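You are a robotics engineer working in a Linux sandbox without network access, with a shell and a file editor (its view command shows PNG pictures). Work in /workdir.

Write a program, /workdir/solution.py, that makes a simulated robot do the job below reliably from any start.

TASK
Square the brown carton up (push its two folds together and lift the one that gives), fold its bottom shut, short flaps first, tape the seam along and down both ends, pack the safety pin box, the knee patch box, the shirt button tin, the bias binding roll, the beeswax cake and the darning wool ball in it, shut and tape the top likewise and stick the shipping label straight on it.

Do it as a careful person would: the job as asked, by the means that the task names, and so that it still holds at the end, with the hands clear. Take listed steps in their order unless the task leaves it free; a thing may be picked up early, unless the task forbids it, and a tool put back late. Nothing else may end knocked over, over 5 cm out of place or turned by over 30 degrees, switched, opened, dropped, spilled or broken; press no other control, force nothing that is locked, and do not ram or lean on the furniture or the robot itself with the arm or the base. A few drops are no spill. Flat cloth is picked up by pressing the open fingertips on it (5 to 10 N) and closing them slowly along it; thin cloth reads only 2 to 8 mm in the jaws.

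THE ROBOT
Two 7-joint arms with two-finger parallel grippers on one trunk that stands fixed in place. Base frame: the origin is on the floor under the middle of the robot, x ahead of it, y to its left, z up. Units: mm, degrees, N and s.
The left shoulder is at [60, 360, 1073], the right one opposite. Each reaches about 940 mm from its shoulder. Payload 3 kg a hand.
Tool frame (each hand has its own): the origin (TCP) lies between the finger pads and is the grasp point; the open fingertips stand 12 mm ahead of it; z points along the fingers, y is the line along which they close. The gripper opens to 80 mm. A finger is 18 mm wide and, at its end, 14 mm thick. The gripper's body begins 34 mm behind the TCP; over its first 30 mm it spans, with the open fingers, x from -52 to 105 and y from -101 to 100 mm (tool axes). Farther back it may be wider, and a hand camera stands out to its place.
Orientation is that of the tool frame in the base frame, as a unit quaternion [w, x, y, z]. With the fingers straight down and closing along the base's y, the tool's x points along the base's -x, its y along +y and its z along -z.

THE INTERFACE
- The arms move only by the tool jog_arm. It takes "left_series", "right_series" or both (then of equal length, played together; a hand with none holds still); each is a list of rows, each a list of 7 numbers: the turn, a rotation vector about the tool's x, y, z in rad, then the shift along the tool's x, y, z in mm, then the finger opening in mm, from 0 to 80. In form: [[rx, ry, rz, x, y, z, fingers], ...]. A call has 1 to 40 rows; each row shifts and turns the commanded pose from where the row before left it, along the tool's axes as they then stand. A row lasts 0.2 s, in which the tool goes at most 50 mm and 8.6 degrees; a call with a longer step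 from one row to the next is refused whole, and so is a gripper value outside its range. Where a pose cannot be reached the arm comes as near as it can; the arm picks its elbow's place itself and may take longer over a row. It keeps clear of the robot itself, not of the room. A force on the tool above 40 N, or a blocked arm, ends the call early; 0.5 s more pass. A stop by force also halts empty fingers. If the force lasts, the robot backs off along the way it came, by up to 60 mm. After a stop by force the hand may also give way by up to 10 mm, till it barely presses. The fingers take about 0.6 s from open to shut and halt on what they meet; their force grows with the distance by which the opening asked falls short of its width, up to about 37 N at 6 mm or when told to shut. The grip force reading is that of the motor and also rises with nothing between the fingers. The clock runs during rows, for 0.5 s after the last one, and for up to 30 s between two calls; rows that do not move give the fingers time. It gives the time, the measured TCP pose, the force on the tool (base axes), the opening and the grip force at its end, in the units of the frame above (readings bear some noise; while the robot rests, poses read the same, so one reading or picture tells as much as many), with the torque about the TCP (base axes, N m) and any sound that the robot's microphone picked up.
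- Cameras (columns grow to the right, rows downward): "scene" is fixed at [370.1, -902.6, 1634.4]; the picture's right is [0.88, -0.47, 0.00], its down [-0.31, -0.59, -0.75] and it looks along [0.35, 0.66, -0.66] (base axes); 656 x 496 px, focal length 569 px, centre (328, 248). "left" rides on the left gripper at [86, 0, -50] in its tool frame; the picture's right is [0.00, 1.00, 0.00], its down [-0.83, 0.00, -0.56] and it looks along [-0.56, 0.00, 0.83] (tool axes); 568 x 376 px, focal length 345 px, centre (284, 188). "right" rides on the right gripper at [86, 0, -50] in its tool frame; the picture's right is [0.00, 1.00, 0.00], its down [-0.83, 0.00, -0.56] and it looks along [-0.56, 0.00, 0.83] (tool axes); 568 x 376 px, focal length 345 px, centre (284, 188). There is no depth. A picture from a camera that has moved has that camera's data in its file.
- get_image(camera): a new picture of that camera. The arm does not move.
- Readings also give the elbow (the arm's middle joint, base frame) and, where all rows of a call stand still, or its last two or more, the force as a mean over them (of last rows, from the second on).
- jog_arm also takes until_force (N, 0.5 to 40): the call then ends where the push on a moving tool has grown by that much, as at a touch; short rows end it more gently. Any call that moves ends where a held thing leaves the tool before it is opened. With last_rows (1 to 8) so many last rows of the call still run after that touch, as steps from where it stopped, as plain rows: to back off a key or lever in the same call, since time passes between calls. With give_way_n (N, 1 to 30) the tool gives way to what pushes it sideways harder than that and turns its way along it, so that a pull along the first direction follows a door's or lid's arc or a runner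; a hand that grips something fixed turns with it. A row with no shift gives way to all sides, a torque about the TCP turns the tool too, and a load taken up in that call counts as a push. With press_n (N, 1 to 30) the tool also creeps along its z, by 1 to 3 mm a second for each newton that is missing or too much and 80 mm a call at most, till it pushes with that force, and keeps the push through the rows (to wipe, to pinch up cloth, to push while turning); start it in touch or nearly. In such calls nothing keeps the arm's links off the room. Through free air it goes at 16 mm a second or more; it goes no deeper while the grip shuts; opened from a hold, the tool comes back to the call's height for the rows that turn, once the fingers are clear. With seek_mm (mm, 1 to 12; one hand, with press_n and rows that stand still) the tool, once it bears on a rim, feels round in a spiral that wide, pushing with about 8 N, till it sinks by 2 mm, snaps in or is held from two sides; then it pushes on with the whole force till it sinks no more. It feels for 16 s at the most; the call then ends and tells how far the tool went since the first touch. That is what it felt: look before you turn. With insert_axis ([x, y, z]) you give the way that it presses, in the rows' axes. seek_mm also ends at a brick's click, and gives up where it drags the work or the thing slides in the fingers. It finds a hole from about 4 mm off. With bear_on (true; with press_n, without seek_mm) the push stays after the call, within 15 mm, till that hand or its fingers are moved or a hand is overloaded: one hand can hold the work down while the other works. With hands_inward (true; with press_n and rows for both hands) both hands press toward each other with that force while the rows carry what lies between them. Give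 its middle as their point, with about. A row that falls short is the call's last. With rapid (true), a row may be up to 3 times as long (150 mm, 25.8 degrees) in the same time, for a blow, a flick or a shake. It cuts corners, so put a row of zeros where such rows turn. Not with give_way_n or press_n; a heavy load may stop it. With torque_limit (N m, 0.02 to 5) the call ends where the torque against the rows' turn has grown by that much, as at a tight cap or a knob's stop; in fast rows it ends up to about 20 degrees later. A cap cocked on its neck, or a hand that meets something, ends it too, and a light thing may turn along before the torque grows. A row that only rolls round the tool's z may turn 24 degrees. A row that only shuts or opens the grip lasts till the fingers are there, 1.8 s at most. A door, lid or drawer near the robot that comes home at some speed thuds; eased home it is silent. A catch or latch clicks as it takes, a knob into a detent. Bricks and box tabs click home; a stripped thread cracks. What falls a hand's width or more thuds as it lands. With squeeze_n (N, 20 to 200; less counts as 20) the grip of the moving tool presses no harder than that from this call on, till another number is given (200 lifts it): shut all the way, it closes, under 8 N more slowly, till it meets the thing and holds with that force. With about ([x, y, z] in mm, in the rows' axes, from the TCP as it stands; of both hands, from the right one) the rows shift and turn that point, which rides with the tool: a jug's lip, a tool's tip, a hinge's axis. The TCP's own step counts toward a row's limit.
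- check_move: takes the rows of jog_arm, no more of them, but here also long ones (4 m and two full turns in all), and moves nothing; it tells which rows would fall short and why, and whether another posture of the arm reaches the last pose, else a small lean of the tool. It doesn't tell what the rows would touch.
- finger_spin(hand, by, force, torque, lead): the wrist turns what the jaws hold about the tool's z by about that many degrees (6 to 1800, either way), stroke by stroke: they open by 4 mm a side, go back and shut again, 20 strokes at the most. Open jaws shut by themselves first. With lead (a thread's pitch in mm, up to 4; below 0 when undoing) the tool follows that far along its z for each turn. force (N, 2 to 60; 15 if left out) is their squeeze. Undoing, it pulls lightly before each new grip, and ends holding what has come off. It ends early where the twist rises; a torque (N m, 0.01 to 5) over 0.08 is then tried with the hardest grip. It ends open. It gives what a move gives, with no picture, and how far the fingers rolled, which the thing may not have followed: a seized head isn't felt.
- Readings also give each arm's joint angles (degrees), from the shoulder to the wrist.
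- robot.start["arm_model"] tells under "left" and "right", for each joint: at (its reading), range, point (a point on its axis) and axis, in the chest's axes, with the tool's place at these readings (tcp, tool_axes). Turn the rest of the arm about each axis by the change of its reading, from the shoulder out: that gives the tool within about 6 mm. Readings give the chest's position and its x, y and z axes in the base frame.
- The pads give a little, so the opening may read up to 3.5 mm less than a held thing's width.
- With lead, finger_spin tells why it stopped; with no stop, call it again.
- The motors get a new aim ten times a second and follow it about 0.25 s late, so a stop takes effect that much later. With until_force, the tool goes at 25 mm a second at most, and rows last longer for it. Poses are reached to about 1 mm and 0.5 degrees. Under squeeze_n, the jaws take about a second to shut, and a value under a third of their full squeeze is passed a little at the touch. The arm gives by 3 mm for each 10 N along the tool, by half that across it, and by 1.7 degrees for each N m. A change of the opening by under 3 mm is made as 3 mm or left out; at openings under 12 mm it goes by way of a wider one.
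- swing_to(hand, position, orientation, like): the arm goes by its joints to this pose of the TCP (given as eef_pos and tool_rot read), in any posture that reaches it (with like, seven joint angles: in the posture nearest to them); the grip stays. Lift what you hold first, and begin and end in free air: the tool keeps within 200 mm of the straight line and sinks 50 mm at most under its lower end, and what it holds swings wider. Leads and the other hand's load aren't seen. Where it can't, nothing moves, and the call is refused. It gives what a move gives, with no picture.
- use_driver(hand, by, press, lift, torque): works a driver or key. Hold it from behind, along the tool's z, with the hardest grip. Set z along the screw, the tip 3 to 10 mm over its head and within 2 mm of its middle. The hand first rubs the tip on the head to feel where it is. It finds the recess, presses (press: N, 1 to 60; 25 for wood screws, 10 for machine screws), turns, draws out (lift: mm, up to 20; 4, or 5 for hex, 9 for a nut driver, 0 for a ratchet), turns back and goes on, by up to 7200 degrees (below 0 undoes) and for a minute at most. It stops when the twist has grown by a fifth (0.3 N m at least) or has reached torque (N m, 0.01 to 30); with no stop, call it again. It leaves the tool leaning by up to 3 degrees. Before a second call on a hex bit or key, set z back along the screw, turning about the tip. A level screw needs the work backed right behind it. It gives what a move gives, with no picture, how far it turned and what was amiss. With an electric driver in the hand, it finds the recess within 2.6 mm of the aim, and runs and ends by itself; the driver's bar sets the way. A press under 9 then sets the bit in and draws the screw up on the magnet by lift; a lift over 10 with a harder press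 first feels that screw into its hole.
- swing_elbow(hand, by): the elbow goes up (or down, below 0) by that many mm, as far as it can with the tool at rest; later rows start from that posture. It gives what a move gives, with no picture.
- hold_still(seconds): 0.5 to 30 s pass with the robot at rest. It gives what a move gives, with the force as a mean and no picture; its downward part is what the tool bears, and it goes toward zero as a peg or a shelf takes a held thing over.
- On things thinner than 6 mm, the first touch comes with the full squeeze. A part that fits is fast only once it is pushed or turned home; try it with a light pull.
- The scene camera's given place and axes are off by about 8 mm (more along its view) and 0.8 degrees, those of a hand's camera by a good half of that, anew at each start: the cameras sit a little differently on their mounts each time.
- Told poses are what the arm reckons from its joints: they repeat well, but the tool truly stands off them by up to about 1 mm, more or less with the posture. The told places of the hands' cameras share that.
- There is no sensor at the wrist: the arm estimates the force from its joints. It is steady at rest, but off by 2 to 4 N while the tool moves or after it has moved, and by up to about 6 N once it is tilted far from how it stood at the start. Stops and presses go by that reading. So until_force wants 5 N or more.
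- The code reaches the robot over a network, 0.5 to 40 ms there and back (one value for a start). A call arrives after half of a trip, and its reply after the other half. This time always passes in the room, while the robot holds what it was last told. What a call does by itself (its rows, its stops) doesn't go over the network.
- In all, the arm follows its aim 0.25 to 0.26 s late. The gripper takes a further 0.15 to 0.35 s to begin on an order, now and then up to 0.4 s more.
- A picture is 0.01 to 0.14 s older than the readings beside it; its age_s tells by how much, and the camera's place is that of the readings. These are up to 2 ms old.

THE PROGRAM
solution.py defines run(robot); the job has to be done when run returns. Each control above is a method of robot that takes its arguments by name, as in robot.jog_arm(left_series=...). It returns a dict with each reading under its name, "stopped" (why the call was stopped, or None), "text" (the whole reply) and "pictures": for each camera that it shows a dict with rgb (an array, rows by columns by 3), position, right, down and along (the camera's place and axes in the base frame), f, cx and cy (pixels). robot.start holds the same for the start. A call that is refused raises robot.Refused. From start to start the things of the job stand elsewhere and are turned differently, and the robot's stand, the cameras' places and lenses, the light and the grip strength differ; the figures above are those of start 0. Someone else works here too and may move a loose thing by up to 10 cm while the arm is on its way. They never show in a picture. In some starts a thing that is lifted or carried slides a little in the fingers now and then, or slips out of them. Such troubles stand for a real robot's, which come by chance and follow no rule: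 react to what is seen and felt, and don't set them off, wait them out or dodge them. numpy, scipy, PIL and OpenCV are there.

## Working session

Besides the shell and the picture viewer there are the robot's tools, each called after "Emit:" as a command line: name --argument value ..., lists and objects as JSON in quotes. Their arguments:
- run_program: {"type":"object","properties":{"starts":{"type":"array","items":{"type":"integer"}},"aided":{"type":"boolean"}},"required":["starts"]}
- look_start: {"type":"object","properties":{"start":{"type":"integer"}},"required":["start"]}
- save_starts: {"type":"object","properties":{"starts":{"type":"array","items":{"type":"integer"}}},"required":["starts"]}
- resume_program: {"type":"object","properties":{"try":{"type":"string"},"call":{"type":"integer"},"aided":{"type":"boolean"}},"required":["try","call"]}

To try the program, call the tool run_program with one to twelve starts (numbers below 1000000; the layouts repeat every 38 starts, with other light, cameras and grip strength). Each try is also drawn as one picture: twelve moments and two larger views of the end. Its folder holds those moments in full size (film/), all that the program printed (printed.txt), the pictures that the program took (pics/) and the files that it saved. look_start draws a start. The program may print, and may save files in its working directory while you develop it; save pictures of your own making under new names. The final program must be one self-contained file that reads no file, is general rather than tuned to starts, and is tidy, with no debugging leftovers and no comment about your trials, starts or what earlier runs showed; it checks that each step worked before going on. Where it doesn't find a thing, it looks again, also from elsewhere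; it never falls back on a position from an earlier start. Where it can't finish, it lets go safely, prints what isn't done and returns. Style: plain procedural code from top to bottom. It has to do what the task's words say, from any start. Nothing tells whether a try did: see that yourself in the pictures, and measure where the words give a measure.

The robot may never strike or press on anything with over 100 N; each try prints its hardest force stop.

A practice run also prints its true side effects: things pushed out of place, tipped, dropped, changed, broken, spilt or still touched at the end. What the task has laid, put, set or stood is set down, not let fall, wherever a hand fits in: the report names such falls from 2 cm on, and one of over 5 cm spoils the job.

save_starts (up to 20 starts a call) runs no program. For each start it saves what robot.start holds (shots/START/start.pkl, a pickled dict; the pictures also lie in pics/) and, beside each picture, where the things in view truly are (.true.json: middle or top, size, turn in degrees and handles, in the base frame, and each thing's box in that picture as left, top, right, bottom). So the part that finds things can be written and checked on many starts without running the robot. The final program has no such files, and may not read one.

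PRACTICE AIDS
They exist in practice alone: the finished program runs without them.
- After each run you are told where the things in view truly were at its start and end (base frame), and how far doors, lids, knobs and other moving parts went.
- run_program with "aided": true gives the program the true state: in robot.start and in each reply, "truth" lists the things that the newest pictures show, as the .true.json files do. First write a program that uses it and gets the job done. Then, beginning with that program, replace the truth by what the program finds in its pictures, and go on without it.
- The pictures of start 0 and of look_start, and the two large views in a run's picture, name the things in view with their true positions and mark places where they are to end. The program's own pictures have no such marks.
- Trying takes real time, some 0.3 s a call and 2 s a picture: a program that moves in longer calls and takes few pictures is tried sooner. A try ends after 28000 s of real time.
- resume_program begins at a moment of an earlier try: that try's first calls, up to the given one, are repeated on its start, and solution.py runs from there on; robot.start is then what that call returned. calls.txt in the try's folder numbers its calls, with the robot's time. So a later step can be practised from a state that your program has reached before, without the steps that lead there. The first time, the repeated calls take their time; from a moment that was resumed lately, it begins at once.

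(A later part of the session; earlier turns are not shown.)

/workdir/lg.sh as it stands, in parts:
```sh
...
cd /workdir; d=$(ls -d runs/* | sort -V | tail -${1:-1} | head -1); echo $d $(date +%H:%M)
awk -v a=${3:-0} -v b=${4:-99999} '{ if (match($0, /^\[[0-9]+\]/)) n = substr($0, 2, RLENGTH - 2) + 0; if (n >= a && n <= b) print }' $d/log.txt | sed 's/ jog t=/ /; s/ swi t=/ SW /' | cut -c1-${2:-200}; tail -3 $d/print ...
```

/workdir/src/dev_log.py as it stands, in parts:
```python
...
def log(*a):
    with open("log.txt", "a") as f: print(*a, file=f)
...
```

Emit:
run_program --starts '[0,1,2,3,5,9,16,34]' --aided true

```text
start 0: the program ran to its end; ended at 266 s after 122 calls; force stops 0; side effects: kit box back bottom is still touched; kit box front bottom is still touched; kit gun is still touched; picture: runs/080_start0/film.png
truly, at the start (base frame, mm): brown carton middle [670.0, -89.0, 882.0], turned -70.0 degrees; safety pin box middle [651.0, 142.0, 896.0], turned 4.0 degrees; brown carton inside top [633.0, -102.0, 958.0], turned -70.0 degrees; knee patch box middle [743.0, 141.0, 898.0], turned -4.0 degrees; shirt button tin middle [835.0, 140.0, 897.0], turned 4.0 degrees; bias binding roll middle [652.0, 234.0, 899.0], turned -4.0 degrees; beeswax cake middle [744.0, 233.0, 896.0], turned 4.0 degrees; darning wool ball middle [836.0, 232.0, 901.0], turned -4.0 degrees; shipping label middle [648.0, -592.0, 955.0], turned -83.0 degrees; order tray middle [743.0, 187.0, 887.0], turned 0.0 degrees; brown carton back bottom flap middle [641.0, -259.0, 891.0], turned to 0.0 degrees (shut 90.0, open 0.0); brown carton right bottom flap middle [657.0, -290.0, 884.0], turned to -0.0 degrees (shut 90.0, open 0.0); brown carton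 front bottom flap middle [591.0, -117.0, 882.0], turned to 0.0 degrees (shut 90.0, open 0.0); brown carton left bottom flap middle [583.0, -83.0, 888.0], turned to 0.0 degrees (shut 90.0, open 0.0); brown carton back wall middle [720.0, -230.0, 891.0], turned to 178.0 degrees (shut 90.0, open 0.0); brown carton right wall middle [732.0, -264.0, 884.0], turned to 2.0 degrees (shut 90.0, open 0.0)
truly, at the end (base frame, mm): brown carton middle [540.0, -65.0, 1001.0], turned -84.0 degrees; safety pin box middle [651.0, 142.0, 896.0], turned 4.0 degrees; brown carton inside top [616.0, -57.0, 1041.0], turned -84.0 degrees; knee patch box middle [743.0, 141.0, 898.0], turned -4.0 degrees; shirt button tin middle [835.0, 140.0, 897.0], turned 4.0 degrees; bias binding roll middle [652.0, 234.0, 899.0], turned -4.0 degrees; beeswax cake middle [744.0, 233.0, 896.0], turned 4.0 degrees; darning wool ball middle [836.0, 232.0, 901.0], turned -4.0 degrees; shipping label middle [648.0, -592.0, 955.0], turned -83.0 degrees; brown carton front bottom flap middle [578.0, -61.0, 1047.0], turned to 90.3 degrees (shut 90.0, open 0.0); brown carton back bottom flap middle [655.0, -53.0, 1047.0], turned to 90.3 degrees (shut 90.0, open 0.0); teal tape gun middle [605.0, 190.0, 1090.0], turned -87.0 degrees; brown carton right bottom flap middle [624.0, -130.0, 1043.0], turned to 90.0 degrees (shut 90.0, open 0.0); brown carton back wall middle [693.0, -49.0, 1001.0], turned to 89.8 degrees (shut 90.0, open 0.0); brown carton right wall middle [628.0, -168.0, 1001.0], turned to 90.2 degrees (shut 90.0, open 0.0); brown carton front top flap middle [541.0, -65.0, 918.0], turned to 0.9 degrees (shut 90.0, open 0.0)
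truly, parts that move: brown carton back bottom flap turns from 90 (shut) to 0 (open) degrees: 0 at the start, -11.9 to 90.3 on the way, 90.3 at the end; brown carton right bottom flap turns from 90 (shut) to 0 (open) degrees: -0 at the start, -0 to 90 on the way, 90 at the end; brown carton front bottom flap turns from 90 (shut) to 0 (open) degrees: 0 at the start, -6.7 to 90.3 on the way, 90.3 at the end; brown carton left bottom flap turns from 90 (shut) to 0 (open) degrees: 0 at the start, 0 to 90 on the way, 90 at the end; brown carton back wall turns from 90 (shut) to 0 (open) degrees: 178 at the start, 89.6 to 178 on the way, 89.8 at the end; brown carton right wall turns from 90 (shut) to 0 (open) degrees: 2 at the start, 2 to 90.4 on the way, 90.2 at the end; brown carton left wall turns from 90 (shut) to 0 (open) degrees: 2 at the start, 2 to 90.4 on the way, 90.2 at the end; gummed tape dispenser lever turns from 0 (shut) to 65 (open) degrees: -0 at the start, -0 to -0 on the way, -0 at the end
TROUBLE in taping the bottom the tape did not take on the left wall

start 1: the program ran to its end; ended at 223 s after 107 calls; force stops 0; side effects: kit box back bottom is still touched; kit box front bottom is still touched; picture: runs/080_start1/film.png
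truly, at the start (base frame, mm): brown carton middle [646.0, -92.0, 882.0], turned -75.0 degrees; safety pin box middle [740.0, 130.0, 896.0], turned 24.0 degrees; brown carton inside top [608.0, -102.0, 958.0], turned -75.0 degrees; knee patch box middle [826.0, 161.0, 898.0], turned 16.0 degrees; shirt button tin middle [913.0, 192.0, 897.0], turned 24.0 degrees; bias binding roll middle [709.0, 217.0, 899.0], turned 16.0 degrees; beeswax cake middle [796.0, 248.0, 896.0], turned 24.0 degrees; darning wool ball middle [882.0, 278.0, 901.0], turned 16.0 degrees; shipping label middle [610.0, -585.0, 955.0], turned -111.0 degrees; brown carton back bottom flap middle [604.0, -259.0, 891.0], turned to 0.0 degrees (shut 90.0, open 0.0); brown carton right bottom flap middle [617.0, -291.0, 884.0], turned to -0.0 degrees (shut 90.0, open 0.0); brown carton front bottom flap middle [565.0, -114.0, 882.0], turned to 0.0 degrees (shut 90.0, open 0.0); brown carton left bottom flap middle [559.0, -79.0, 888.0], turned to 0.0 degrees (shut 90.0, open 0.0); brown carton back wall middle [685.0, -237.0, 891.0], turned to 178.0 degrees (shut 90.0, open 0.0); brown carton left wall middle [637.0, -58.0, 888.0], turned to 2.0 degrees (shut 90.0, open 0.0); teal tape gun middle [651.0, -435.0, 909.0], turned 2.0 degrees
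truly, at the end (base frame, mm): brown carton middle [514.0, -55.0, 1001.0], turned -83.0 degrees; safety pin box middle [740.0, 130.0, 896.0], turned 24.0 degrees; knee patch box middle [826.0, 161.0, 898.0], turned 16.0 degrees; shirt button tin middle [913.0, 192.0, 897.0], turned 24.0 degrees; bias binding roll middle [709.0, 217.0, 899.0], turned 16.0 degrees; beeswax cake middle [796.0, 248.0, 896.0], turned 24.0 degrees; darning wool ball middle [882.0, 278.0, 901.0], turned 16.0 degrees; shipping label middle [612.0, -587.0, 955.0], turned -113.0 degrees; brown carton left bottom flap middle [582.0, 28.0, 1044.0], turned to 89.5 degrees (shut 90.0, open 0.0); brown carton left wall middle [577.0, 66.0, 1001.0], turned to 90.3 degrees (shut 90.0, open 0.0); brown carton back bottom flap middle [629.0, -40.0, 1050.0], turned to 85.7 degrees (shut 90.0, open 0.0); brown carton front bottom flap middle [552.0, -50.0, 1049.0], turned to 87.2 degrees (shut 90.0, open 0.0); brown carton back wall middle [667.0, -35.0, 1001.0], turned to 89.7 degrees (shut 90.0, open 0.0); brown carton right bottom flap middle [599.0, -118.0, 1044.0], turned to 89.5 degrees (shut 90.0, open 0.0); brown carton left top flap middle [577.0, 67.0, 922.0], turned to -1.4 degrees (shut 90.0, open 0.0); brown carton back top flap middle [667.0, -35.0, 918.0], turned to 0.2 degrees (shut 90.0, open 0.0)
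truly, parts that move: brown carton back bottom flap turns from 90 (shut) to 0 (open) degrees: 0 at the start, -10.8 to 90.3 on the way, 85.7 at the end; brown carton right bottom flap turns from 90 (shut) to 0 (open) degrees: -0 at the start, -0 to 90 on the way, 89.5 at the end; brown carton front bottom flap turns from 90 (shut) to 0 (open) degrees: 0 at the start, -7.2 to 90.3 on the way, 87.2 at the end; brown carton left bottom flap turns from 90 (shut) to 0 (open) degrees: 0 at the start, 0 to 90 on the way, 89.5 at the end; brown carton back wall turns from 90 (shut) to 0 (open) degrees: 178 at the start, 89.6 to 178 on the way, 89.7 at the end; brown carton left wall turns from 90 (shut) to 0 (open) degrees: 2 at the start, 2 to 90.4 on the way, 90.3 at the end; gummed tape dispenser lever turns from 0 (shut) to 65 (open) degrees: -0 at the start, -0 to -0 on the way, -0 at the end; brown carton right wall turns from 90 (shut) to 0 (open) degrees: 2 at the start, 2 to 90.4 on the way, 90.4 at the end
TROUBLE in taping the bottom a move was stopped: stopped in row 4 (right hand): the held thing left the tool; the commanded pose is now the measured one

start 2: the program ran to its end; ended at 62 s after 34 calls; force stops 0; side effects: none; picture: runs/080_start2/film.png
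truly, at the start (base frame, mm): brown carton middle [535.0, -10.0, 882.0], turned -90.0 degrees; safety pin box middle [464.0, 275.0, 896.0], turned -13.0 degrees; brown carton inside top [495.0, -10.0, 958.0], turned -90.0 degrees; knee patch box middle [552.0, 248.0, 898.0], turned -21.0 degrees; shirt button tin middle [640.0, 221.0, 897.0], turned -13.0 degrees; bias binding roll middle [490.0, 363.0, 899.0], turned -21.0 degrees; beeswax cake middle [578.0, 336.0, 896.0], turned -13.0 degrees; darning wool ball middle [666.0, 309.0, 901.0], turned -21.0 degrees; shipping label middle [484.0, -510.0, 955.0], turned -90.0 degrees; order tray middle [565.0, 292.0, 887.0], turned -17.0 degrees; rubber stamp middle [570.0, 560.0, 919.0], turned -90.0 degrees; repair ticket middle [470.0, 560.0, 881.0], turned -90.0 degrees; brown carton back wall middle [535.0, -160.0, 891.0], turned to 178.0 degrees (shut 90.0, open 0.0); brown carton back bottom flap middle [451.0, -160.0, 891.0], turned to 0.0 degrees (shut 90.0, open 0.0); brown carton left wall middle [535.0, 25.0, 888.0], turned to 2.0 degrees (shut 90.0, open 0.0); brown carton front bottom flap middle [451.0, -10.0, 882.0], turned to 0.0 degrees (shut 90.0, open 0.0)
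truly, at the end (base frame, mm): brown carton middle [535.0, -10.0, 882.0], turned -90.0 degrees; safety pin box middle [464.0, 275.0, 896.0], turned -13.0 degrees; knee patch box middle [552.0, 248.0, 898.0], turned -21.0 degrees; shirt button tin middle [640.0, 221.0, 897.0], turned -13.0 degrees; bias binding roll middle [490.0, 363.0, 899.0], turned -21.0 degrees; beeswax cake middle [578.0, 336.0, 896.0], turned -13.0 degrees; darning wool ball middle [666.0, 309.0, 901.0], turned -21.0 degrees; shipping label middle [484.0, -510.0, 955.0], turned -90.0 degrees; label feeder middle [510.0, -510.0, 917.0], turned -90.0 degrees; teal tape gun middle [560.0, -370.0, 909.0], turned 0.0 degrees; repair ticket middle [470.0, 560.0, 881.0], turned -90.0 degrees; rubber stamp middle [570.0, 560.0, 919.0], turned -90.0 degrees; gummed tape dispenser lever middle [605.0, 722.0, 1066.0], turned to -0.0 degrees (shut 0.0, open 65.0); order tray middle [565.0, 292.0, 887.0], turned -17.0 degrees; brown carton right bottom flap middle [455.0, -195.0, 884.0], turned to -0.0 degrees (shut 90.0, open 0.0); brown carton right wall middle [535.0, -195.0, 884.0], turned to 2.0 degrees (shut 90.0, open 0.0)
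truly, parts that move: brown carton back wall turns from 90 (shut) to 0 (open) degrees: 178 at the start, 178 to 178 on the way, 178 at the end; brown carton back bottom flap turns from 90 (shut) to 0 (open) degrees: 0 at the start, 0 to 0 on the way, 0 at the end; brown carton left wall turns from 90 (shut) to 0 (open) degrees: 2 at the start, 2 to 2 on the way, 2 at the end; brown carton front bottom flap turns from 90 (shut) to 0 (open) degrees: 0 at the start, 0 to 0 on the way, 0 at the end; brown carton left bottom flap turns from 90 (shut) to 0 (open) degrees: 0 at the start, 0 to 0 on the way, 0 at the end; brown carton right wall turns from 90 (shut) to 0 (open) degrees: 2 at the start, 2 to 2 on the way, 2 at the end; brown carton back top flap turns from 90 (shut) to 0 (open) degrees: 0 at the start, 0 to 0 on the way, 0 at the end; brown carton right bottom flap turns from 90 (shut) to 0 (open) degrees: -0 at the start, -0 to -0 on the way, -0 at the end
TROUBLE in finding the things the flat carton was not made out

start 3: the program ran to its end; ended at 495 s after 230 calls; force stops 0; side effects: kit bias is still touched; picture: runs/080_start3/film.png
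truly, at the start (base frame, mm): brown carton middle [714.0, 76.0, 882.0], turned -80.0 degrees; safety pin box middle [862.0, 448.0, 896.0], turned -157.0 degrees; brown carton inside top [675.0, 69.0, 958.0], turned -80.0 degrees; knee patch box middle [774.0, 418.0, 898.0], turned -165.0 degrees; shirt button tin middle [687.0, 389.0, 897.0], turned -157.0 degrees; bias binding roll middle [891.0, 361.0, 899.0], turned -165.0 degrees; beeswax cake middle [804.0, 331.0, 896.0], turned -157.0 degrees; darning wool ball middle [717.0, 302.0, 901.0], turned -165.0 degrees; shipping label middle [722.0, -508.0, 955.0], turned -102.0 degrees; brown carton back bottom flap middle [657.0, -87.0, 891.0], turned to 0.0 degrees (shut 90.0, open 0.0); brown carton back wall middle [740.0, -72.0, 891.0], turned to 178.0 degrees (shut 90.0, open 0.0); brown carton front bottom flap middle [631.0, 61.0, 882.0], turned to 0.0 degrees (shut 90.0, open 0.0); brown carton left bottom flap middle [629.0, 96.0, 888.0], turned to 0.0 degrees (shut 90.0, open 0.0); brown carton left wall middle [707.0, 110.0, 888.0], turned to 2.0 degrees (shut 90.0, open 0.0); brown carton back top flap middle [822.0, -57.0, 891.0], turned to 0.0 degrees (shut 90.0, open 0.0); teal tape gun middle [751.0, -334.0, 909.0], turned -5.0 degrees
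truly, at the end (base frame, mm): brown carton middle [693.0, 52.0, 927.0], turned -35.0 degrees; safety pin box middle [670.0, 18.0, 895.0], turned -124.0 degrees; brown carton inside top [650.0, -11.0, 888.0], turned -35.0 degrees; knee patch box middle [630.0, -39.0, 896.0], turned 56.0 degrees; shirt button tin middle [670.0, 20.0, 918.0], turned -112.0 degrees; bias binding roll middle [821.0, 359.0, 1099.0], turned -164.0 degrees; beeswax cake middle [809.0, 326.0, 896.0], turned -156.0 degrees; darning wool ball middle [722.0, 294.0, 901.0], turned -164.0 degrees; shipping label middle [722.0, -508.0, 955.0], turned -102.0 degrees; order tray middle [794.0, 367.0, 887.0], turned -160.0 degrees; brown carton front top flap middle [714.0, 82.0, 983.0], turned to -74.2 degrees (shut 90.0, open 0.0); rubber stamp middle [770.0, 610.0, 919.0], turned -90.0 degrees; ink pad middle [950.0, 610.0, 888.0], turned -90.0 degrees; repair ticket middle [670.0, 610.0, 881.0], turned -90.0 degrees; paste pot middle [1160.0, 300.0, 894.0], turned -90.0 degrees; paste dauber middle [1150.0, 220.0, 909.0], turned 90.0 degrees
truly, parts that move: brown carton back bottom flap turns from 90 (shut) to 0 (open) degrees: 0 at the start, -10.7 to 90.3 on the way, 90 at the end; brown carton back wall turns from 90 (shut) to 0 (open) degrees: 178 at the start, 89.5 to 178 on the way, 89.9 at the end; brown carton front bottom flap turns from 90 (shut) to 0 (open) degrees: 0 at the start, -6.6 to 90.3 on the way, 90.1 at the end; brown carton left bottom flap turns from 90 (shut) to 0 (open) degrees: 0 at the start, 0 to 90 on the way, 89.7 at the end; brown carton left wall turns from 90 (shut) to 0 (open) degrees: 2 at the start, 2 to 90.5 on the way, 90.1 at the end; brown carton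 back top flap turns from 90 (shut) to 0 (open) degrees: 0 at the start, -110.2 to 1.3 on the way, -75.7 at the end; brown carton right wall turns from 90 (shut) to 0 (open) degrees: 2 at the start, 2 to 90.5 on the way, 90.1 at the end; brown carton right bottom flap turns from 90 (shut) to 0 (open) degrees: -0 at the start, -0 to 90 on the way, 89.7 at the end
TROUBLE in packing no posture reaches a pose

start 5: the program ran to its end; ended at 719 s after 332 calls; force stops 0; side effects: kit gun is still touched; picture: runs/080_start5/film.png
truly, at the start (base frame, mm): brown carton middle [625.0, -128.0, 882.0], turned -106.0 degrees; safety pin box middle [805.0, 156.0, 896.0], turned 136.0 degrees; brown carton inside top [587.0, -117.0, 958.0], turned -106.0 degrees; knee patch box middle [744.0, 225.0, 898.0], turned 128.0 degrees; shirt button tin middle [683.0, 294.0, 897.0], turned 136.0 degrees; bias binding roll middle [736.0, 95.0, 899.0], turned 128.0 degrees; beeswax cake middle [675.0, 164.0, 896.0], turned 136.0 degrees; darning wool ball middle [614.0, 233.0, 901.0], turned 128.0 degrees; shipping label middle [574.0, -632.0, 955.0], turned -103.0 degrees; brown carton back bottom flap middle [503.0, -248.0, 891.0], turned to 0.0 degrees (shut 90.0, open 0.0); brown carton back wall middle [583.0, -272.0, 891.0], turned to 178.0 degrees (shut 90.0, open 0.0); brown carton right bottom flap middle [496.0, -283.0, 884.0], turned to -0.0 degrees (shut 90.0, open 0.0); brown carton front bottom flap middle [545.0, -104.0, 882.0], turned to 0.0 degrees (shut 90.0, open 0.0); brown carton right wall middle [573.0, -306.0, 884.0], turned to 2.0 degrees (shut 90.0, open 0.0); brown carton left bottom flap middle [559.0, -72.0, 888.0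], turned to 0.0 degrees (shut 90.0, open 0.0); brown carton left wall middle [635.0, -94.0, 888.0], turned to 2.0 degrees (shut 90.0, open 0.0)
truly, at the end (base frame, mm): brown carton middle [673.0, -67.0, 927.0], turned -89.0 degrees; shipping label middle [574.0, -632.0, 955.0], turned -103.0 degrees; teal tape gun middle [594.0, 181.0, 1038.0], turned -90.0 degrees; order tray middle [709.0, 195.0, 887.0], turned 132.0 degrees; brown carton left wall middle [595.0, 44.0, 929.0], turned to 89.9 degrees (shut 90.0, open 0.0); brown carton left top flap middle [596.0, 6.0, 971.0], turned to 89.6 degrees (shut 90.0, open 0.0); brown carton back top flap middle [558.0, -68.0, 975.0], turned to 88.9 degrees (shut 90.0, open 0.0); brown carton front top flap middle [635.0, -67.0, 975.0], turned to 88.6 degrees (shut 90.0, open 0.0); brown carton right top flap middle [597.0, -141.0, 971.0], turned to 89.6 degrees (shut 90.0, open 0.0); brown carton back wall middle [519.0, -68.0, 930.0], turned to 90.1 degrees (shut 90.0, open 0.0); repair ticket middle [570.0, 460.0, 881.0], turned -90.0 degrees; rubber stamp middle [670.0, 460.0, 919.0], turned -90.0 degrees; brown carton right wall middle [597.0, -179.0, 929.0], turned to 89.9 degrees (shut 90.0, open 0.0); ink pad middle [850.0, 460.0, 888.0], turned -90.0 degrees; gummed tape dispenser lever middle [705.0, 622.0, 1066.0], turned to -0.0 degrees (shut 0.0, open 65.0)
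truly, parts that move: brown carton back bottom flap turns from 90 (shut) to 0 (open) degrees: 0 at the start, -11.8 to 90.3 on the way, 89 at the end; brown carton back wall turns from 90 (shut) to 0 (open) degrees: 178 at the start, 89.6 to 178 on the way, 90.1 at the end; brown carton right bottom flap turns from 90 (shut) to 0 (open) degrees: -0 at the start, -0 to 90 on the way, 89.6 at the end; brown carton front bottom flap turns from 90 (shut) to 0 (open) degrees: 0 at the start, -6.7 to 90.3 on the way, 89 at the end; brown carton right wall turns from 90 (shut) to 0 (open) degrees: 2 at the start, 2 to 90.5 on the way, 89.9 at the end; brown carton left bottom flap turns from 90 (shut) to 0 (open) degrees: 0 at the start, -0.1 to 90 on the way, 89.6 at the end; brown carton left wall turns from 90 (shut) to 0 (open) degrees: 2 at the start, 2 to 90.5 on the way, 89.9 at the end; gummed tape dispenser lever turns from 0 (shut) to 65 (open) degrees: -0 at the start, -0 to -0 on the way, -0 at the end
TROUBLE in taping the top a pose was out of reach

start 9: the program ran to its end; ended at 492 s after 223 calls; force stops 1, the hardest at 47 N; side effects: kit pins is still touched; kit box left top is still touched; picture: runs/080_start9/film.png
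truly, at the start (base frame, mm): brown carton middle [550.0, -35.0, 882.0], turned 30.0 degrees; safety pin box middle [528.0, 239.0, 896.0], turned 10.0 degrees; brown carton inside top [569.0, -69.0, 958.0], turned 30.0 degrees; knee patch box middle [620.0, 249.0, 898.0], turned 2.0 degrees; shirt button tin middle [711.0, 258.0, 897.0], turned 10.0 degrees; bias binding roll middle [518.0, 330.0, 899.0], turned 2.0 degrees; beeswax cake middle [610.0, 340.0, 896.0], turned 10.0 degrees; darning wool ball middle [701.0, 350.0, 901.0], turned 2.0 degrees; shipping label middle [506.0, -598.0, 955.0], turned -120.0 degrees; brown carton left bottom flap middle [559.0, -122.0, 888.0], turned to 0.0 degrees (shut 90.0, open 0.0); brown carton front bottom flap middle [591.0, -108.0, 882.0], turned to 0.0 degrees (shut 90.0, open 0.0); brown carton left wall middle [519.0, -52.0, 888.0], turned to 2.0 degrees (shut 90.0, open 0.0); order tray middle [615.0, 294.0, 887.0], turned 6.0 degrees; teal tape gun middle [546.0, -435.0, 909.0], turned -3.0 degrees; brown carton back bottom flap middle [721.0, -33.0, 891.0], turned to 0.0 degrees (shut 90.0, open 0.0); rubber stamp middle [570.0, 510.0, 919.0], turned -90.0 degrees
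truly, at the end (base frame, mm): brown carton middle [697.0, 33.0, 954.0], turned -30.0 degrees; safety pin box middle [623.0, 22.0, 930.0], turned 54.0 degrees; brown carton inside top [667.0, -39.0, 916.0], turned -30.0 degrees; shirt button tin middle [711.0, 258.0, 897.0], turned 10.0 degrees; darning wool ball middle [701.0, 350.0, 901.0], turned 2.0 degrees; shipping label middle [506.0, -598.0, 955.0], turned -120.0 degrees; brown carton left bottom flap middle [606.0, -4.0, 894.0], turned to 89.8 degrees (shut 90.0, open 0.0); brown carton left wall middle [564.0, 20.0, 924.0], turned to 90.2 degrees (shut 90.0, open 0.0); brown carton front bottom flap middle [688.0, -6.0, 910.0], turned to 90.1 degrees (shut 90.0, open 0.0); brown carton back bottom flap middle [649.0, -73.0, 910.0], turned to 90.1 degrees (shut 90.0, open 0.0); brown carton back wall middle [619.0, -100.0, 954.0], turned to 89.8 degrees (shut 90.0, open 0.0); brown carton front top flap middle [702.0, 72.0, 1008.0], turned to -73.6 degrees (shut 90.0, open 0.0); brown carton right bottom flap middle [729.0, -74.0, 933.0], turned to 89.8 degrees (shut 90.0, open 0.0); brown carton back top flap middle [588.0, -124.0, 1008.0], turned to -74.6 degrees (shut 90.0, open 0.0); brown carton right wall middle [751.0, -87.0, 984.0], turned to 90.2 degrees (shut 90.0, open 0.0); brown carton right top flap middle [759.0, -91.0, 1057.0], turned to -46.1 degrees (shut 90.0, open 0.0)
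truly, parts that move: brown carton left bottom flap turns from 90 (shut) to 0 (open) degrees: 0 at the start, 0 to 90 on the way, 89.8 at the end; brown carton front bottom flap turns from 90 (shut) to 0 (open) degrees: 0 at the start, -7.5 to 90.3 on the way, 90.1 at the end; brown carton left wall turns from 90 (shut) to 0 (open) degrees: 2 at the start, 2 to 90.5 on the way, 90.2 at the end; brown carton back bottom flap turns from 90 (shut) to 0 (open) degrees: 0 at the start, -11.2 to 90.3 on the way, 90.1 at the end; brown carton left top flap turns from 90 (shut) to 0 (open) degrees: 0 at the start, -89.9 to 0 on the way, -72.7 at the end; brown carton back wall turns from 90 (shut) to 0 (open) degrees: 178 at the start, 89.5 to 178 on the way, 89.8 at the end; brown carton front top flap turns from 90 (shut) to 0 (open) degrees: 0 at the start, -108.5 to 1.4 on the way, -73.6 at the end; brown carton back top flap turns from 90 (shut) to 0 (open) degrees: 0 at the start, -110.7 to 1.3 on the way, -74.6 at the end
TROUBLE in packing a move was stopped: stopped in row 2 (left hand): the force on the tool passed its limit at 47 N (the readings are from after the stop); the commanded pose is now the measured one

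start 16: the program ran to its end; ended at 721 s after 329 calls; force stops 0; side effects: kit box back top is still touched; kit box front top is still touched; kit gun is still touched; picture: runs/080_start16/film.png
truly, at the start (base frame, mm): brown carton middle [604.0, -55.0, 882.0], turned -28.0 degrees; safety pin box middle [560.0, 278.0, 896.0], turned -18.0 degrees; brown carton inside top [586.0, -90.0, 958.0], turned -28.0 degrees; knee patch box middle [645.0, 244.0, 898.0], turned -26.0 degrees; shirt button tin middle [731.0, 210.0, 897.0], turned -18.0 degrees; bias binding roll middle [594.0, 364.0, 899.0], turned -26.0 degrees; beeswax cake middle [680.0, 329.0, 896.0], turned -18.0 degrees; darning wool ball middle [765.0, 295.0, 901.0], turned -26.0 degrees; shipping label middle [585.0, -606.0, 955.0], turned -65.0 degrees; order tray middle [662.0, 287.0, 887.0], turned -22.0 degrees; brown carton left bottom flap middle [536.0, -109.0, 888.0], turned to 0.0 degrees (shut 90.0, open 0.0); rubber stamp middle [620.0, 510.0, 919.0], turned -90.0 degrees; brown carton front bottom flap middle [565.0, -129.0, 882.0], turned to 0.0 degrees (shut 90.0, open 0.0); repair ticket middle [520.0, 510.0, 881.0], turned -90.0 degrees; brown carton left wall middle [573.0, -39.0, 888.0], turned to 2.0 degrees (shut 90.0, open 0.0); gummed tape dispenser lever middle [655.0, 672.0, 1066.0], turned to -0.0 degrees (shut 0.0, open 65.0)
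truly, at the end (base frame, mm): brown carton middle [671.0, -3.0, 927.0], turned -84.0 degrees; shipping label middle [585.0, -606.0, 955.0], turned -65.0 degrees; brown carton left top flap middle [587.0, 62.0, 969.0], turned to 90.0 degrees (shut 90.0, open 0.0); brown carton left wall middle [582.0, 100.0, 927.0], turned to 90.1 degrees (shut 90.0, open 0.0); teal tape gun middle [605.0, -116.0, 1135.0], turned -84.0 degrees; brown carton back top flap middle [556.0, -16.0, 973.0], turned to 90.3 degrees (shut 90.0, open 0.0); brown carton front top flap middle [633.0, -7.0, 973.0], turned to 90.3 degrees (shut 90.0, open 0.0); brown carton back wall middle [518.0, -20.0, 927.0], turned to 89.9 degrees (shut 90.0, open 0.0); brown carton right top flap middle [603.0, -85.0, 969.0], turned to 90.0 degrees (shut 90.0, open 0.0); brown carton right wall middle [607.0, -123.0, 927.0], turned to 90.1 degrees (shut 90.0, open 0.0); order tray middle [663.0, 287.0, 887.0], turned -22.0 degrees; paste dauber middle [1000.0, 120.0, 909.0], turned 90.0 degrees
truly, parts that move: brown carton left bottom flap turns from 90 (shut) to 0 (open) degrees: 0 at the start, 0 to 89.7 on the way, 89.7 at the end; brown carton front bottom flap turns from 90 (shut) to 0 (open) degrees: 0 at the start, -7 to 90 on the way, 89.9 at the end; brown carton left wall turns from 90 (shut) to 0 (open) degrees: 2 at the start, 2 to 90.5 on the way, 90.1 at the end; gummed tape dispenser lever turns from 0 (shut) to 65 (open) degrees: -0 at the start, -0 to -0 on the way, -0 at the end; brown carton back bottom flap turns from 90 (shut) to 0 (open) degrees: 0 at the start, -10.9 to 90 on the way, 89.9 at the end; brown carton back wall turns from 90 (shut) to 0 (open) degrees: 178 at the start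, 89.5 to 178 on the way, 89.9 at the end; brown carton left top flap turns from 90 (shut) to 0 (open) degrees: 0 at the start, -47.5 to 90 on the way, 90 at the end; brown carton back top flap turns from 90 (shut) to 0 (open) degrees: 0 at the start, -109.1 to 90.3 on the way, 90.3 at the end
TROUBLE in taping the top the tape did not take on the right wall

start 34: the program ran to its end; ended at 42 s after 26 calls; force stops 0; side effects: none; picture: runs/080_start34/film.png
truly, at the start (base frame, mm): brown carton middle [707.0, -126.0, 882.0], turned -100.0 degrees; safety pin box middle [656.0, 89.0, 896.0], turned 6.0 degrees; brown carton inside top [668.0, -119.0, 958.0], turned -100.0 degrees; knee patch box middle [748.0, 92.0, 898.0], turned -2.0 degrees; shirt button tin middle [840.0, 95.0, 897.0], turned 6.0 degrees; bias binding roll middle [653.0, 181.0, 899.0], turned -2.0 degrees; beeswax cake middle [745.0, 184.0, 896.0], turned 6.0 degrees; darning wool ball middle [837.0, 187.0, 901.0], turned -2.0 degrees; shipping label middle [641.0, -643.0, 955.0], turned -74.0 degrees; brown carton back bottom flap middle [598.0, -259.0, 891.0], turned to 0.0 degrees (shut 90.0, open 0.0); brown carton back wall middle [681.0, -274.0, 891.0], turned to 178.0 degrees (shut 90.0, open 0.0); brown carton back top flap middle [763.0, -288.0, 891.0], turned to 0.0 degrees (shut 90.0, open 0.0); teal tape gun middle [774.0, -470.0, 909.0], turned 1.0 degrees; order tray middle [746.0, 138.0, 887.0], turned 2.0 degrees; brown carton front bottom flap middle [624.0, -112.0, 882.0], turned to 0.0 degrees (shut 90.0, open 0.0); brown carton left bottom flap middle [634.0, -78.0, 888.0], turned to 0.0 degrees (shut 90.0, open 0.0)
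truly, at the end (base frame, mm): brown carton middle [707.0, -126.0, 882.0], turned -100.0 degrees; safety pin box middle [656.0, 89.0, 896.0], turned 6.0 degrees; brown carton inside top [668.0, -119.0, 958.0], turned -100.0 degrees; knee patch box middle [748.0, 92.0, 898.0], turned -2.0 degrees; shirt button tin middle [840.0, 95.0, 897.0], turned 6.0 degrees; bias binding roll middle [653.0, 181.0, 899.0], turned -2.0 degrees; beeswax cake middle [745.0, 184.0, 896.0], turned 6.0 degrees; darning wool ball middle [837.0, 187.0, 901.0], turned -2.0 degrees; shipping label middle [641.0, -643.0, 955.0], turned -74.0 degrees; brown carton right bottom flap middle [596.0, -294.0, 884.0], turned to -0.0 degrees (shut 90.0, open 0.0); brown carton back bottom flap middle [598.0, -259.0, 891.0], turned to 0.0 degrees (shut 90.0, open 0.0); repair ticket middle [670.0, 460.0, 881.0], turned -90.0 degrees; brown carton right wall middle [674.0, -309.0, 884.0], turned to 2.0 degrees (shut 90.0, open 0.0); label feeder middle [666.0, -636.0, 917.0], turned -74.0 degrees
truly, parts that move: brown carton back bottom flap turns from 90 (shut) to 0 (open) degrees: 0 at the start, 0 to 0 on the way, 0 at the end; brown carton back wall turns from 90 (shut) to 0 (open) degrees: 178 at the start, 178 to 178 on the way, 178 at the end; brown carton back top flap turns from 90 (shut) to 0 (open) degrees: 0 at the start, 0 to 0 on the way, 0 at the end; brown carton front bottom flap turns from 90 (shut) to 0 (open) degrees: 0 at the start, 0 to 0 on the way, 0 at the end; brown carton left bottom flap turns from 90 (shut) to 0 (open) degrees: 0 at the start, 0 to 0 on the way, 0 at the end; brown carton left wall turns from 90 (shut) to 0 (open) degrees: 2 at the start, 2 to 2 on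 the way, 2 at the end; brown carton left top flap turns from 90 (shut) to 0 (open) degrees: 0 at the start, 0 to 0 on the way, 0 at the end; brown carton front top flap turns from 90 (shut) to 0 (open) degrees: 0 at the start, 0 to 0 on the way, 0 at the end
TROUBLE in finding the things no posture reaches a pose
```

```bash
cd /workdir; cat > l.sh <<'E'
#!/bin/bash
# usage: l.sh RUN [first] [last] [width]
cd /workdir; d=$(ls -d runs/$1 | tail -1)
awk -v a=${2:-0} -v b=${3:-99999} '{ if (match($0, /^\[[0-9]+\]/)) n = substr($0, 2, RLENGTH - 2) + 0; if (n >= a && n <= b) print }' $d/log.txt | sed 's/ jog t=/ /; s/ swi t=/ SW /; s/ BWk=178//; s/heard: //; s/\(rip, \)\{2,\}/rip+ /' | grep -v "run:[0-9]* photo" | cut -c1-${4:-190}
E
chmod +x l.sh; echo ---0; ./l.sh 080_start0 98; echo ---1; ./l.sh 080_start1 92
```

```text
---0
[98] take_gun:974 photo right
[99] take_gun:975 210 |l 617,24,1063.1 F=1.7,-2.7,12.0 g=35.3 |r 664,-457,923.8 F=2.2,-1.0,0.3 g=22.0
[100] take_gun:978 213 |l 617,24,1063.1 F=1.9,-2.7,12.0 g=35.3 |r 664,-457,1143.2 F=0.7,-0.4,-4.7 g=22.0 <tape [708, -440, 1128]/0/0>
[101] take_gun:979 photo right
[102] tape_seam:1005 220 |l 617,24,1063.1 F=0.6,-2.9,11.8 g=35.3 |r 617,-244,1275.9 F=4.8,-1.8,-5.3 g=22.0
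[103] tape_seam:1006 222 |l 617,24,1063.1 F=1.5,-3.0,11.2 g=35.3 |r 615,-211,1186.9 F=3.8,0.6,-6.2 g=22.0 TIGHT r j5=-155
[104] tape_seam:1007 223 |l 617,24,1063.1 F=0.9,-2.2,11.3 g=35.3 |r 614,-192,1186.9 F=4.5,-7.6,-3.9 g=22.0 C[539, -65, 1002]/-84/90 
[105] tape_seam:1008 224 |l 617,24,1063.1 F=1.0,-2.1,11.2 g=35.3 |r 613,-184,1186.7 F=5.8,-7.7,-4.1 g=22.7
[106] tape_seam:1009 230 |l 617,24,1063.1 F=2.1,-1.9,11.8 g=35.3 |r 609,-124,1250.8 F=6.7,-2.9,2.9 g=22.0 <rip+ rip> C[539, -65, 1001]/-84/90 
[107] tape_seam:1015 231 |l 616,24,1095.2 F=0.7,0.8,0.7 g=35.6 |r 610,-124,1250.8 F=7.0,-2.2,3.1 g=22.0
[108] tape_seam:1016 236 |l 681,519,1278.0 F=1.4,-1.5,0.1 g=35.6
[109] tape_seam:1017 SW 240 |l 680,520,1278.0 F=-1.4,-0.5,0.7 g=35.6 |r 610,-124,1250.8 F=4.8,-2.1,2.4 g=22.0 q=-17,1,0,95,8,60,-19
[110] tape_seam:1018 247 |r 590,188,1191.6 F=2.3,-1.6,1.5 g=22.0 <rip+ rip>
[111] tape_seam:1021 250 |r 587,248,1090.5 F=2.6,-1.6,-6.3 g=22.0
[112] tape_seam:1022 255 |l 609,-32,1079.8 F=1.2,-2.6,-1.1 g=19.4 |r 587,247,1090.4 F=5.9,0.1,-5.3 g=22.0
[113] tape_seam:1023 256 |l 609,-31,1061.3 F=-0.9,-3.1,3.2 g=19.8 |r 587,247,1090.4 F=6.1,0.0,-5.4 g=22.0
[114] bear_down:835 257 |l 609,-31,1061.3 F=-1.2,-3.0,7.7 g=19.8 |r 587,247,1090.5 F=6.1,0.0,-5.4 g=22.0 C[540, -65, 1001]/-84/90 
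[115] bear_down:835 258 |l 609,-31,1061.3 F=-1.5,-0.5,11.7 g=19.8 |r 587,248,1090.5 F=6.1,0.1,-5.4 g=22.0
[116] bear_down:835 259 |l 609,-31,1061.3 F=-1.5,-0.4,11.7 g=19.8 |r 587,248,1090.5 F=6.1,0.1,-5.4 g=22.0
[117] bear_down:835 260 |l 609,-31,1061.2 F=-1.6,-0.1,13.6 g=19.8 |r 587,248,1090.5 F=6.1,0.1,-5.4 g=22.0
[118] tape_seam:1025 264 |l 609,-31,1061.2 F=-1.3,-0.2,13.6 g=19.8 |r 586,259,1082.4 F=3.6,-1.0,-5.0 g=22.0
[119] tape_seam:1026 265 |l 609,-31,1061.2 F=-1.2,-0.3,13.4 g=19.8 |r 588,238,1089.3 F=4.5,-1.1,-6.0 g=22.0
TROUBLE the tape did not take on the left wall ['tape_bottom:1182', 'tape_seam:1027']
---1
[92] bear_down:835 201 |l 591,27,1063.1 F=0.0,1.1,13.5 g=34.8
[93] look_at_carton:620 SW 204 |l 591,27,1062.9 F=0.8,1.2,12.9 g=34.8 |r 467,-204,1253.5 F=-0.3,-2.1,0.3 g=79.5 q=18,-27,0,122,5,77,-32
[94] find_carton:607 photo right
   fit bottom up [600.4 -45.6   2. ] -> [592.8 -44.8   7.3] shear 89.9 share 0.93 
==== 3 taping the bottom call 94 cpu 14 [592.8 -44.8   7.3]
[95] take_gun:968 SW 206 |l 592,27,1062.9 F=1.8,1.1,13.3 g=34.8 |r 606,-454,1113.8 F=-1.0,-0.3,0.5 g=79.5 q=2,-0,-11,113,0,68,-11
[96] has_moved:519 photo right
   find tape gun [ 652.1 -436.     1.6] [0.91, 0.53, 0.43] true ([651.0, -435.0, 909.0], 2.0)
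[97] take_gun:972 208 |l 591,27,1062.9 F=1.8,-0.3,13.0 g=34.8 |r 608,-455,959.6 F=-0.3,-0.7,0.8 g=49.6
[98] take_gun:973 210 |l 591,27,1062.9 F=1.4,0.4,13.3 g=34.8 |r 607,-455,923.7 F=-0.9,-1.1,0.8 g=49.6
[99] take_gun:974 photo right
[100] take_gun:975 211 |l 591,27,1062.9 F=1.2,0.3,13.4 g=34.8 |r 608,-454,923.5 F=-1.7,-1.0,1.0 g=22.0
[101] take_gun:978 214 |l 591,27,1062.8 F=0.7,0.5,13.4 g=34.8 |r 607,-455,1144.3 F=0.2,-0.7,-3.9 g=22.0 <tape [651, -436, 1130]/2/1>
[102] take_gun:979 photo right
[103] tape_seam:1005 221 |l 591,27,1062.8 F=1.4,0.3,12.9 g=34.8 |r 604,-244,1276.8 F=-0.1,-1.9,-4.3 g=22.0 TIGHT r j5=-163
[104] tape_seam:1006 223 |r 601,-218,1215.1 F=0.4,-1.2,0.5 g=0.0 TIGHT r j5=-162 <thud> <stopped in row 4 (right hand): the held thing left the tool> C[514, -55, 1001]/-83/90 BBFk=86  <shipp
TROUBLE a move was stopped: stopped in row 4 (right hand): the held thing left the tool; the commanded pose is now the measured one ['tape_bottom:1182', 'tape_seam:1006', 'move:196']
```

```bash
cd /workdir; ./l.sh 080_start1 104 104 500; ./l.sh 080_start0 88 97; ls runs/080_start1/pics | tail -4; python3 - <<'E'
import cv2,glob,numpy as np
fs=sorted(glob.glob('runs/080_start1/pics/*.png'))
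a=cv2.imread(fs[-3]); ims=[cv2.imread(f) for f in fs[-5:-3]]
r=np.vstack([cv2.resize(i,(375,248)) for i in ims]); cv2.imwrite('/tmp/m.png',np.hstack([a,r]))
E
```

```text
[104] tape_seam:1006 223 |r 601,-218,1215.1 F=0.4,-1.2,0.5 g=0.0 TIGHT r j5=-162 <thud> <stopped in row 4 (right hand): the held thing left the tool> C[514, -55, 1001]/-83/90 BBFk=86  <shipping [612, -587, 955]/-113/0>
TROUBLE a move was stopped: stopped in row 4 (right hand): the held thing left the tool; the commanded pose is now the measured one ['tape_bottom:1182', 'tape_seam:1006', 'move:196']
[88] fold_shut:876 196 |l 616,24,1065.2 F=1.3,-1.8,9.5 g=35.3 C[539, -65, 1001]/-84/90 
[89] bear_down:835 197 |l 616,24,1064.3 F=0.3,-2.8,10.1 g=35.3
[90] bear_down:835 198 |l 616,24,1063.9 F=0.2,-2.8,10.8 g=35.3
[91] bear_down:835 198 |l 616,24,1063.9 F=1.9,-4.3,12.7 g=35.3
[92] look_at_carton:620 SW 201 |l 617,24,1063.3 F=1.8,-2.4,11.8 g=35.3 |r 491,-208,1253.3 F=2.5,-0.6,1.4 g=79.6 q=17,-24,0,119,6,76,-34
[93] find_carton:607 photo right
   fit bottom up [624.2 -50.    0.9] -> [618.8 -45.3   3.6] shear 86.8 share 0.88 
==== 3 taping the bottom call 93 cpu 15 [618.8 -45.3   3.6]
[94] take_gun:968 SW 204 |l 616,24,1063.1 F=2.2,-1.4,12.2 g=35.3 |r 664,-457,1113.3 F=2.3,-0.9,-0.1 g=79.6 q=-8,10,-2,100,0,70,-8
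[95] has_moved:519 photo right
   find tape gun [ 7.090e+02 -4.398e+02 -3.000e-01] [0.83, 0.5, 0.4] true ([708.0, -441.0, 909.0], 0.0)
[96] take_gun:972 206 |l 617,24,1063.1 F=1.0,-2.4,12.7 g=35.3 |r 664,-457,958.9 F=1.4,-0.2,0.3 g=49.7
[97] take_gun:973 208 |l 617,24,1063.1 F=1.8,-2.8,11.9 g=35.3 |r 664,-457,923.6 F=0.4,-1.9,-1.5 g=49.7
133_left.json
133_left.png
134_right.json
134_right.png
```

View /tmp/m.png

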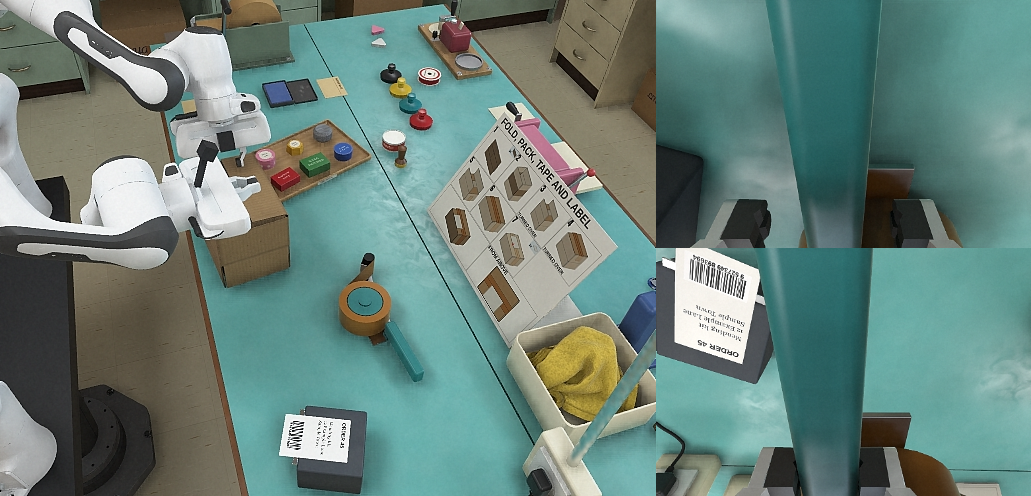

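```bash
cd /workdir; echo ---2; ./l.sh 080_start2 12 | grep -v photo | cut -c1-150; echo ---34; ./l.sh 080_start34 12 | grep -v photo | cut -c1-150 | tail -8;  echo ---3; ./l.sh 080_start3 222; echo ---9; ./l.sh 080_start9 212
```

```text
---2
[12] look_down:504 SW 25 |r 519,-70,1271.2 F=1.6,0.1,0.6 g=79.9 q=36,-19,1,119,-24,54,-133 C[535, -10, 882]/-90/0 
[14] park:279 SW 28 |r 420,-430,1230.2 F=0.0,-0.5,0.7 g=79.9 q=-10,-34,-0,128,-0,86,-10 C[535, -10, 882]/-90/0 
   find flat carton None [0.53, 0.51, 0.49] true None
[15] look_down:504 SW 32 |l 599,-51,1270.6 F=0.1,-0.5,1.6 g=79.9 q=38,7,5,90,-27,59,-129 C[535, -10, 882]/-90/0 
   find flat carton [ 5.366e+02 -1.604e+02  4.000e-01] [0.71, 0.67, 0.65] true None
[17] park:279 SW 36 |l 420,430,1229.8 F=0.6,1.1,0.1 g=79.9 q=-10,-34,-1,128,-1,86,-10
[18] survey:580 SW 40 |l 495,-161,1210.6 F=-0.8,0.0,-1.1 g=79.9 q=50,10,7,93,-34,61,-111
[20] survey:580 SW 42 |l 537,39,1146.2 F=0.2,-1.1,0.8 g=79.9 q=35,-1,-3,110,10,66,-62
[22] survey:580 SW 46 |l 386,-160,1176.8 F=1.1,0.9,-0.4 g=79.9 q=51,10,8,91,-1,80,59
[24] park:279 SW 49 |l 420,430,1230.0 F=-0.6,-0.9,0.8 g=79.9 q=-10,-34,-0,128,-0,86,-11
[25] survey:580 SW 53 |r 495,-160,1210.8 F=0.0,0.6,-0.2 g=79.9 q=29,-31,-1,139,-24,44,-138
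[27] survey:580 SW 55 |r 536,-360,1146.4 F=-0.6,-0.1,1.1 g=79.9 q=-2,-15,-2,124,10,72,-97
[29] survey:580 SW 59 |r 386,-160,1176.9 F=-0.8,-0.9,0.0 g=79.9 q=31,-32,0,134,0,78,31
[31] park:279 SW 61 |r 420,-430,1229.9 F=1.5,0.8,0.7 g=79.9 q=-10,-34,-1,128,-0,86,-11
   fit flat [ 536.6 -160.4 -179.6] -> [ 536.9 -161.2 -179.4] shear -0.2 share 0.64 
TROUBLE the flat carton was not made out ['find_things:1163', 'survey:584']
---34
   find flat carton [ 4.611e+02  2.360e+02 -2.000e-01] [0.95, 0.71, 0.7] true None
[15] survey:580 SW 34 |l 419,235,1210.7 F=-0.9,-0.3,0.1 g=79.9 q=25,-51,-2,153,-19,48,-148
[17] survey:580 SW 36 |l 461,436,1146.5 F=-1.1,-1.2,0.2 g=79.9 q=-13,-26,-2,133,9,75,-107
[19] survey:580 SW 40 |l 311,236,1177.1 F=-0.5,0.4,0.3 g=79.9 q=26,-52,0,147,0,85,26
[21] park:279 SW 42 |l 420,430,1230.2 F=-0.8,-0.6,-0.1 g=79.9 q=-10,-34,-0,128,-0,86,-11
[21] survey:580 swing_to REFUSED it found no way there; nothing moved
[21] survey:580 swing_to REFUSED it found no way there; nothing moved
TROUBLE no posture reaches a pose ['find_things:1163', 'survey:580']
---3
[222] take_item:1077 490 |l 896,360,907.7 F=-0.3,-3.0,1.1 g=69.7 C[693, 52, 927]/-35/90 
[223] still_there:530 photo left
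   still bias binding roll [ 2.1  0.6 -0.3] 0.92
[224] take_item:1079 492 |l 896,359,907.9 F=-0.3,-3.1,0.9 g=49.2 <binding [896, 359, 899]/-164/0>
[225] pack:1099 495 |l 821,359,1106.9 F=0.3,-1.2,-1.3 g=49.2 C[693, 52, 927]/-35/90 FTF=-74  <binding [821, 359, 1098]/-164/0>
[225] pack:1100 swing_to REFUSED it found no way there; nothing moved
[225] pack:1100 swing_to REFUSED it found no way there; nothing moved
TROUBLE no posture reaches a pose ['pack_items:1209', 'pack:1100']
---9
[212] has_moved:519 photo left
   find safety pin box [528.2 237.7   9.8] [1.0, 0.24, 0.0] true ([528.0, 239.0, 896.0], 10.0)
[213] take_item:1076 480 |l 528,238,935.8 F=-2.0,2.5,2.6 g=64.4 C[667, 20, 935]/-43/90 FTF=-74 LTF=-90 
[214] take_item:1077 482 |l 527,238,906.0 F=-1.4,1.8,1.7 g=64.4 C[656, 9, 982]/-48/90 FTF=-73 LTF=-66 
[215] still_there:530 photo left C[656, 8, 982]/-48/90 FTF=-73 LTF=-66 
   still safety pin box [0.1 0.4 0.2] 0.91
[216] take_item:1079 484 |l 528,237,906.4 F=-1.1,3.5,-1.2 g=42.8 C[656, 8, 982]/-48/90 FTF=-73 LTF=-65 
[217] pack:1099 486 |l 454,225,1105.5 F=-1.3,1.7,-0.9 g=42.8 C[686, -26, 927]/-48/90 FTF=-73 LTF=-49  <pin [455, 225, 1095]/10/0>
[218] pack:1100 SW 489 |l 575,51,1119.6 F=1.1,2.0,-1.7 g=42.8 q=32,8,6,103,-25,72,-79 C[686, -26, 927]/-48/90 BTFk=-75 FTF=-73 LTF=-49 
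[219] pack:1101 491 |l 620,18,937.8 F=-2.2,7.7,34.3 g=42.8 C[696, 34, 955]/-30/90 FTF=-74 LTF=-72  <pin [622, 22, 930]/54/38>
[220] pack:1102 492 |l 620,18,937.7 F=-1.3,1.3,3.1 g=42.8 <stopped in row 2 (left hand): the force on the tool passed its limit at 47 N (the readings are from after the stop)> C[696, 33, 954
TROUBLE a move was stopped: stopped in row 2 (left hand): the force on the tool passed its limit at 47 N (the readings are from after the stop); the commanded pose is now the measured one ['
```

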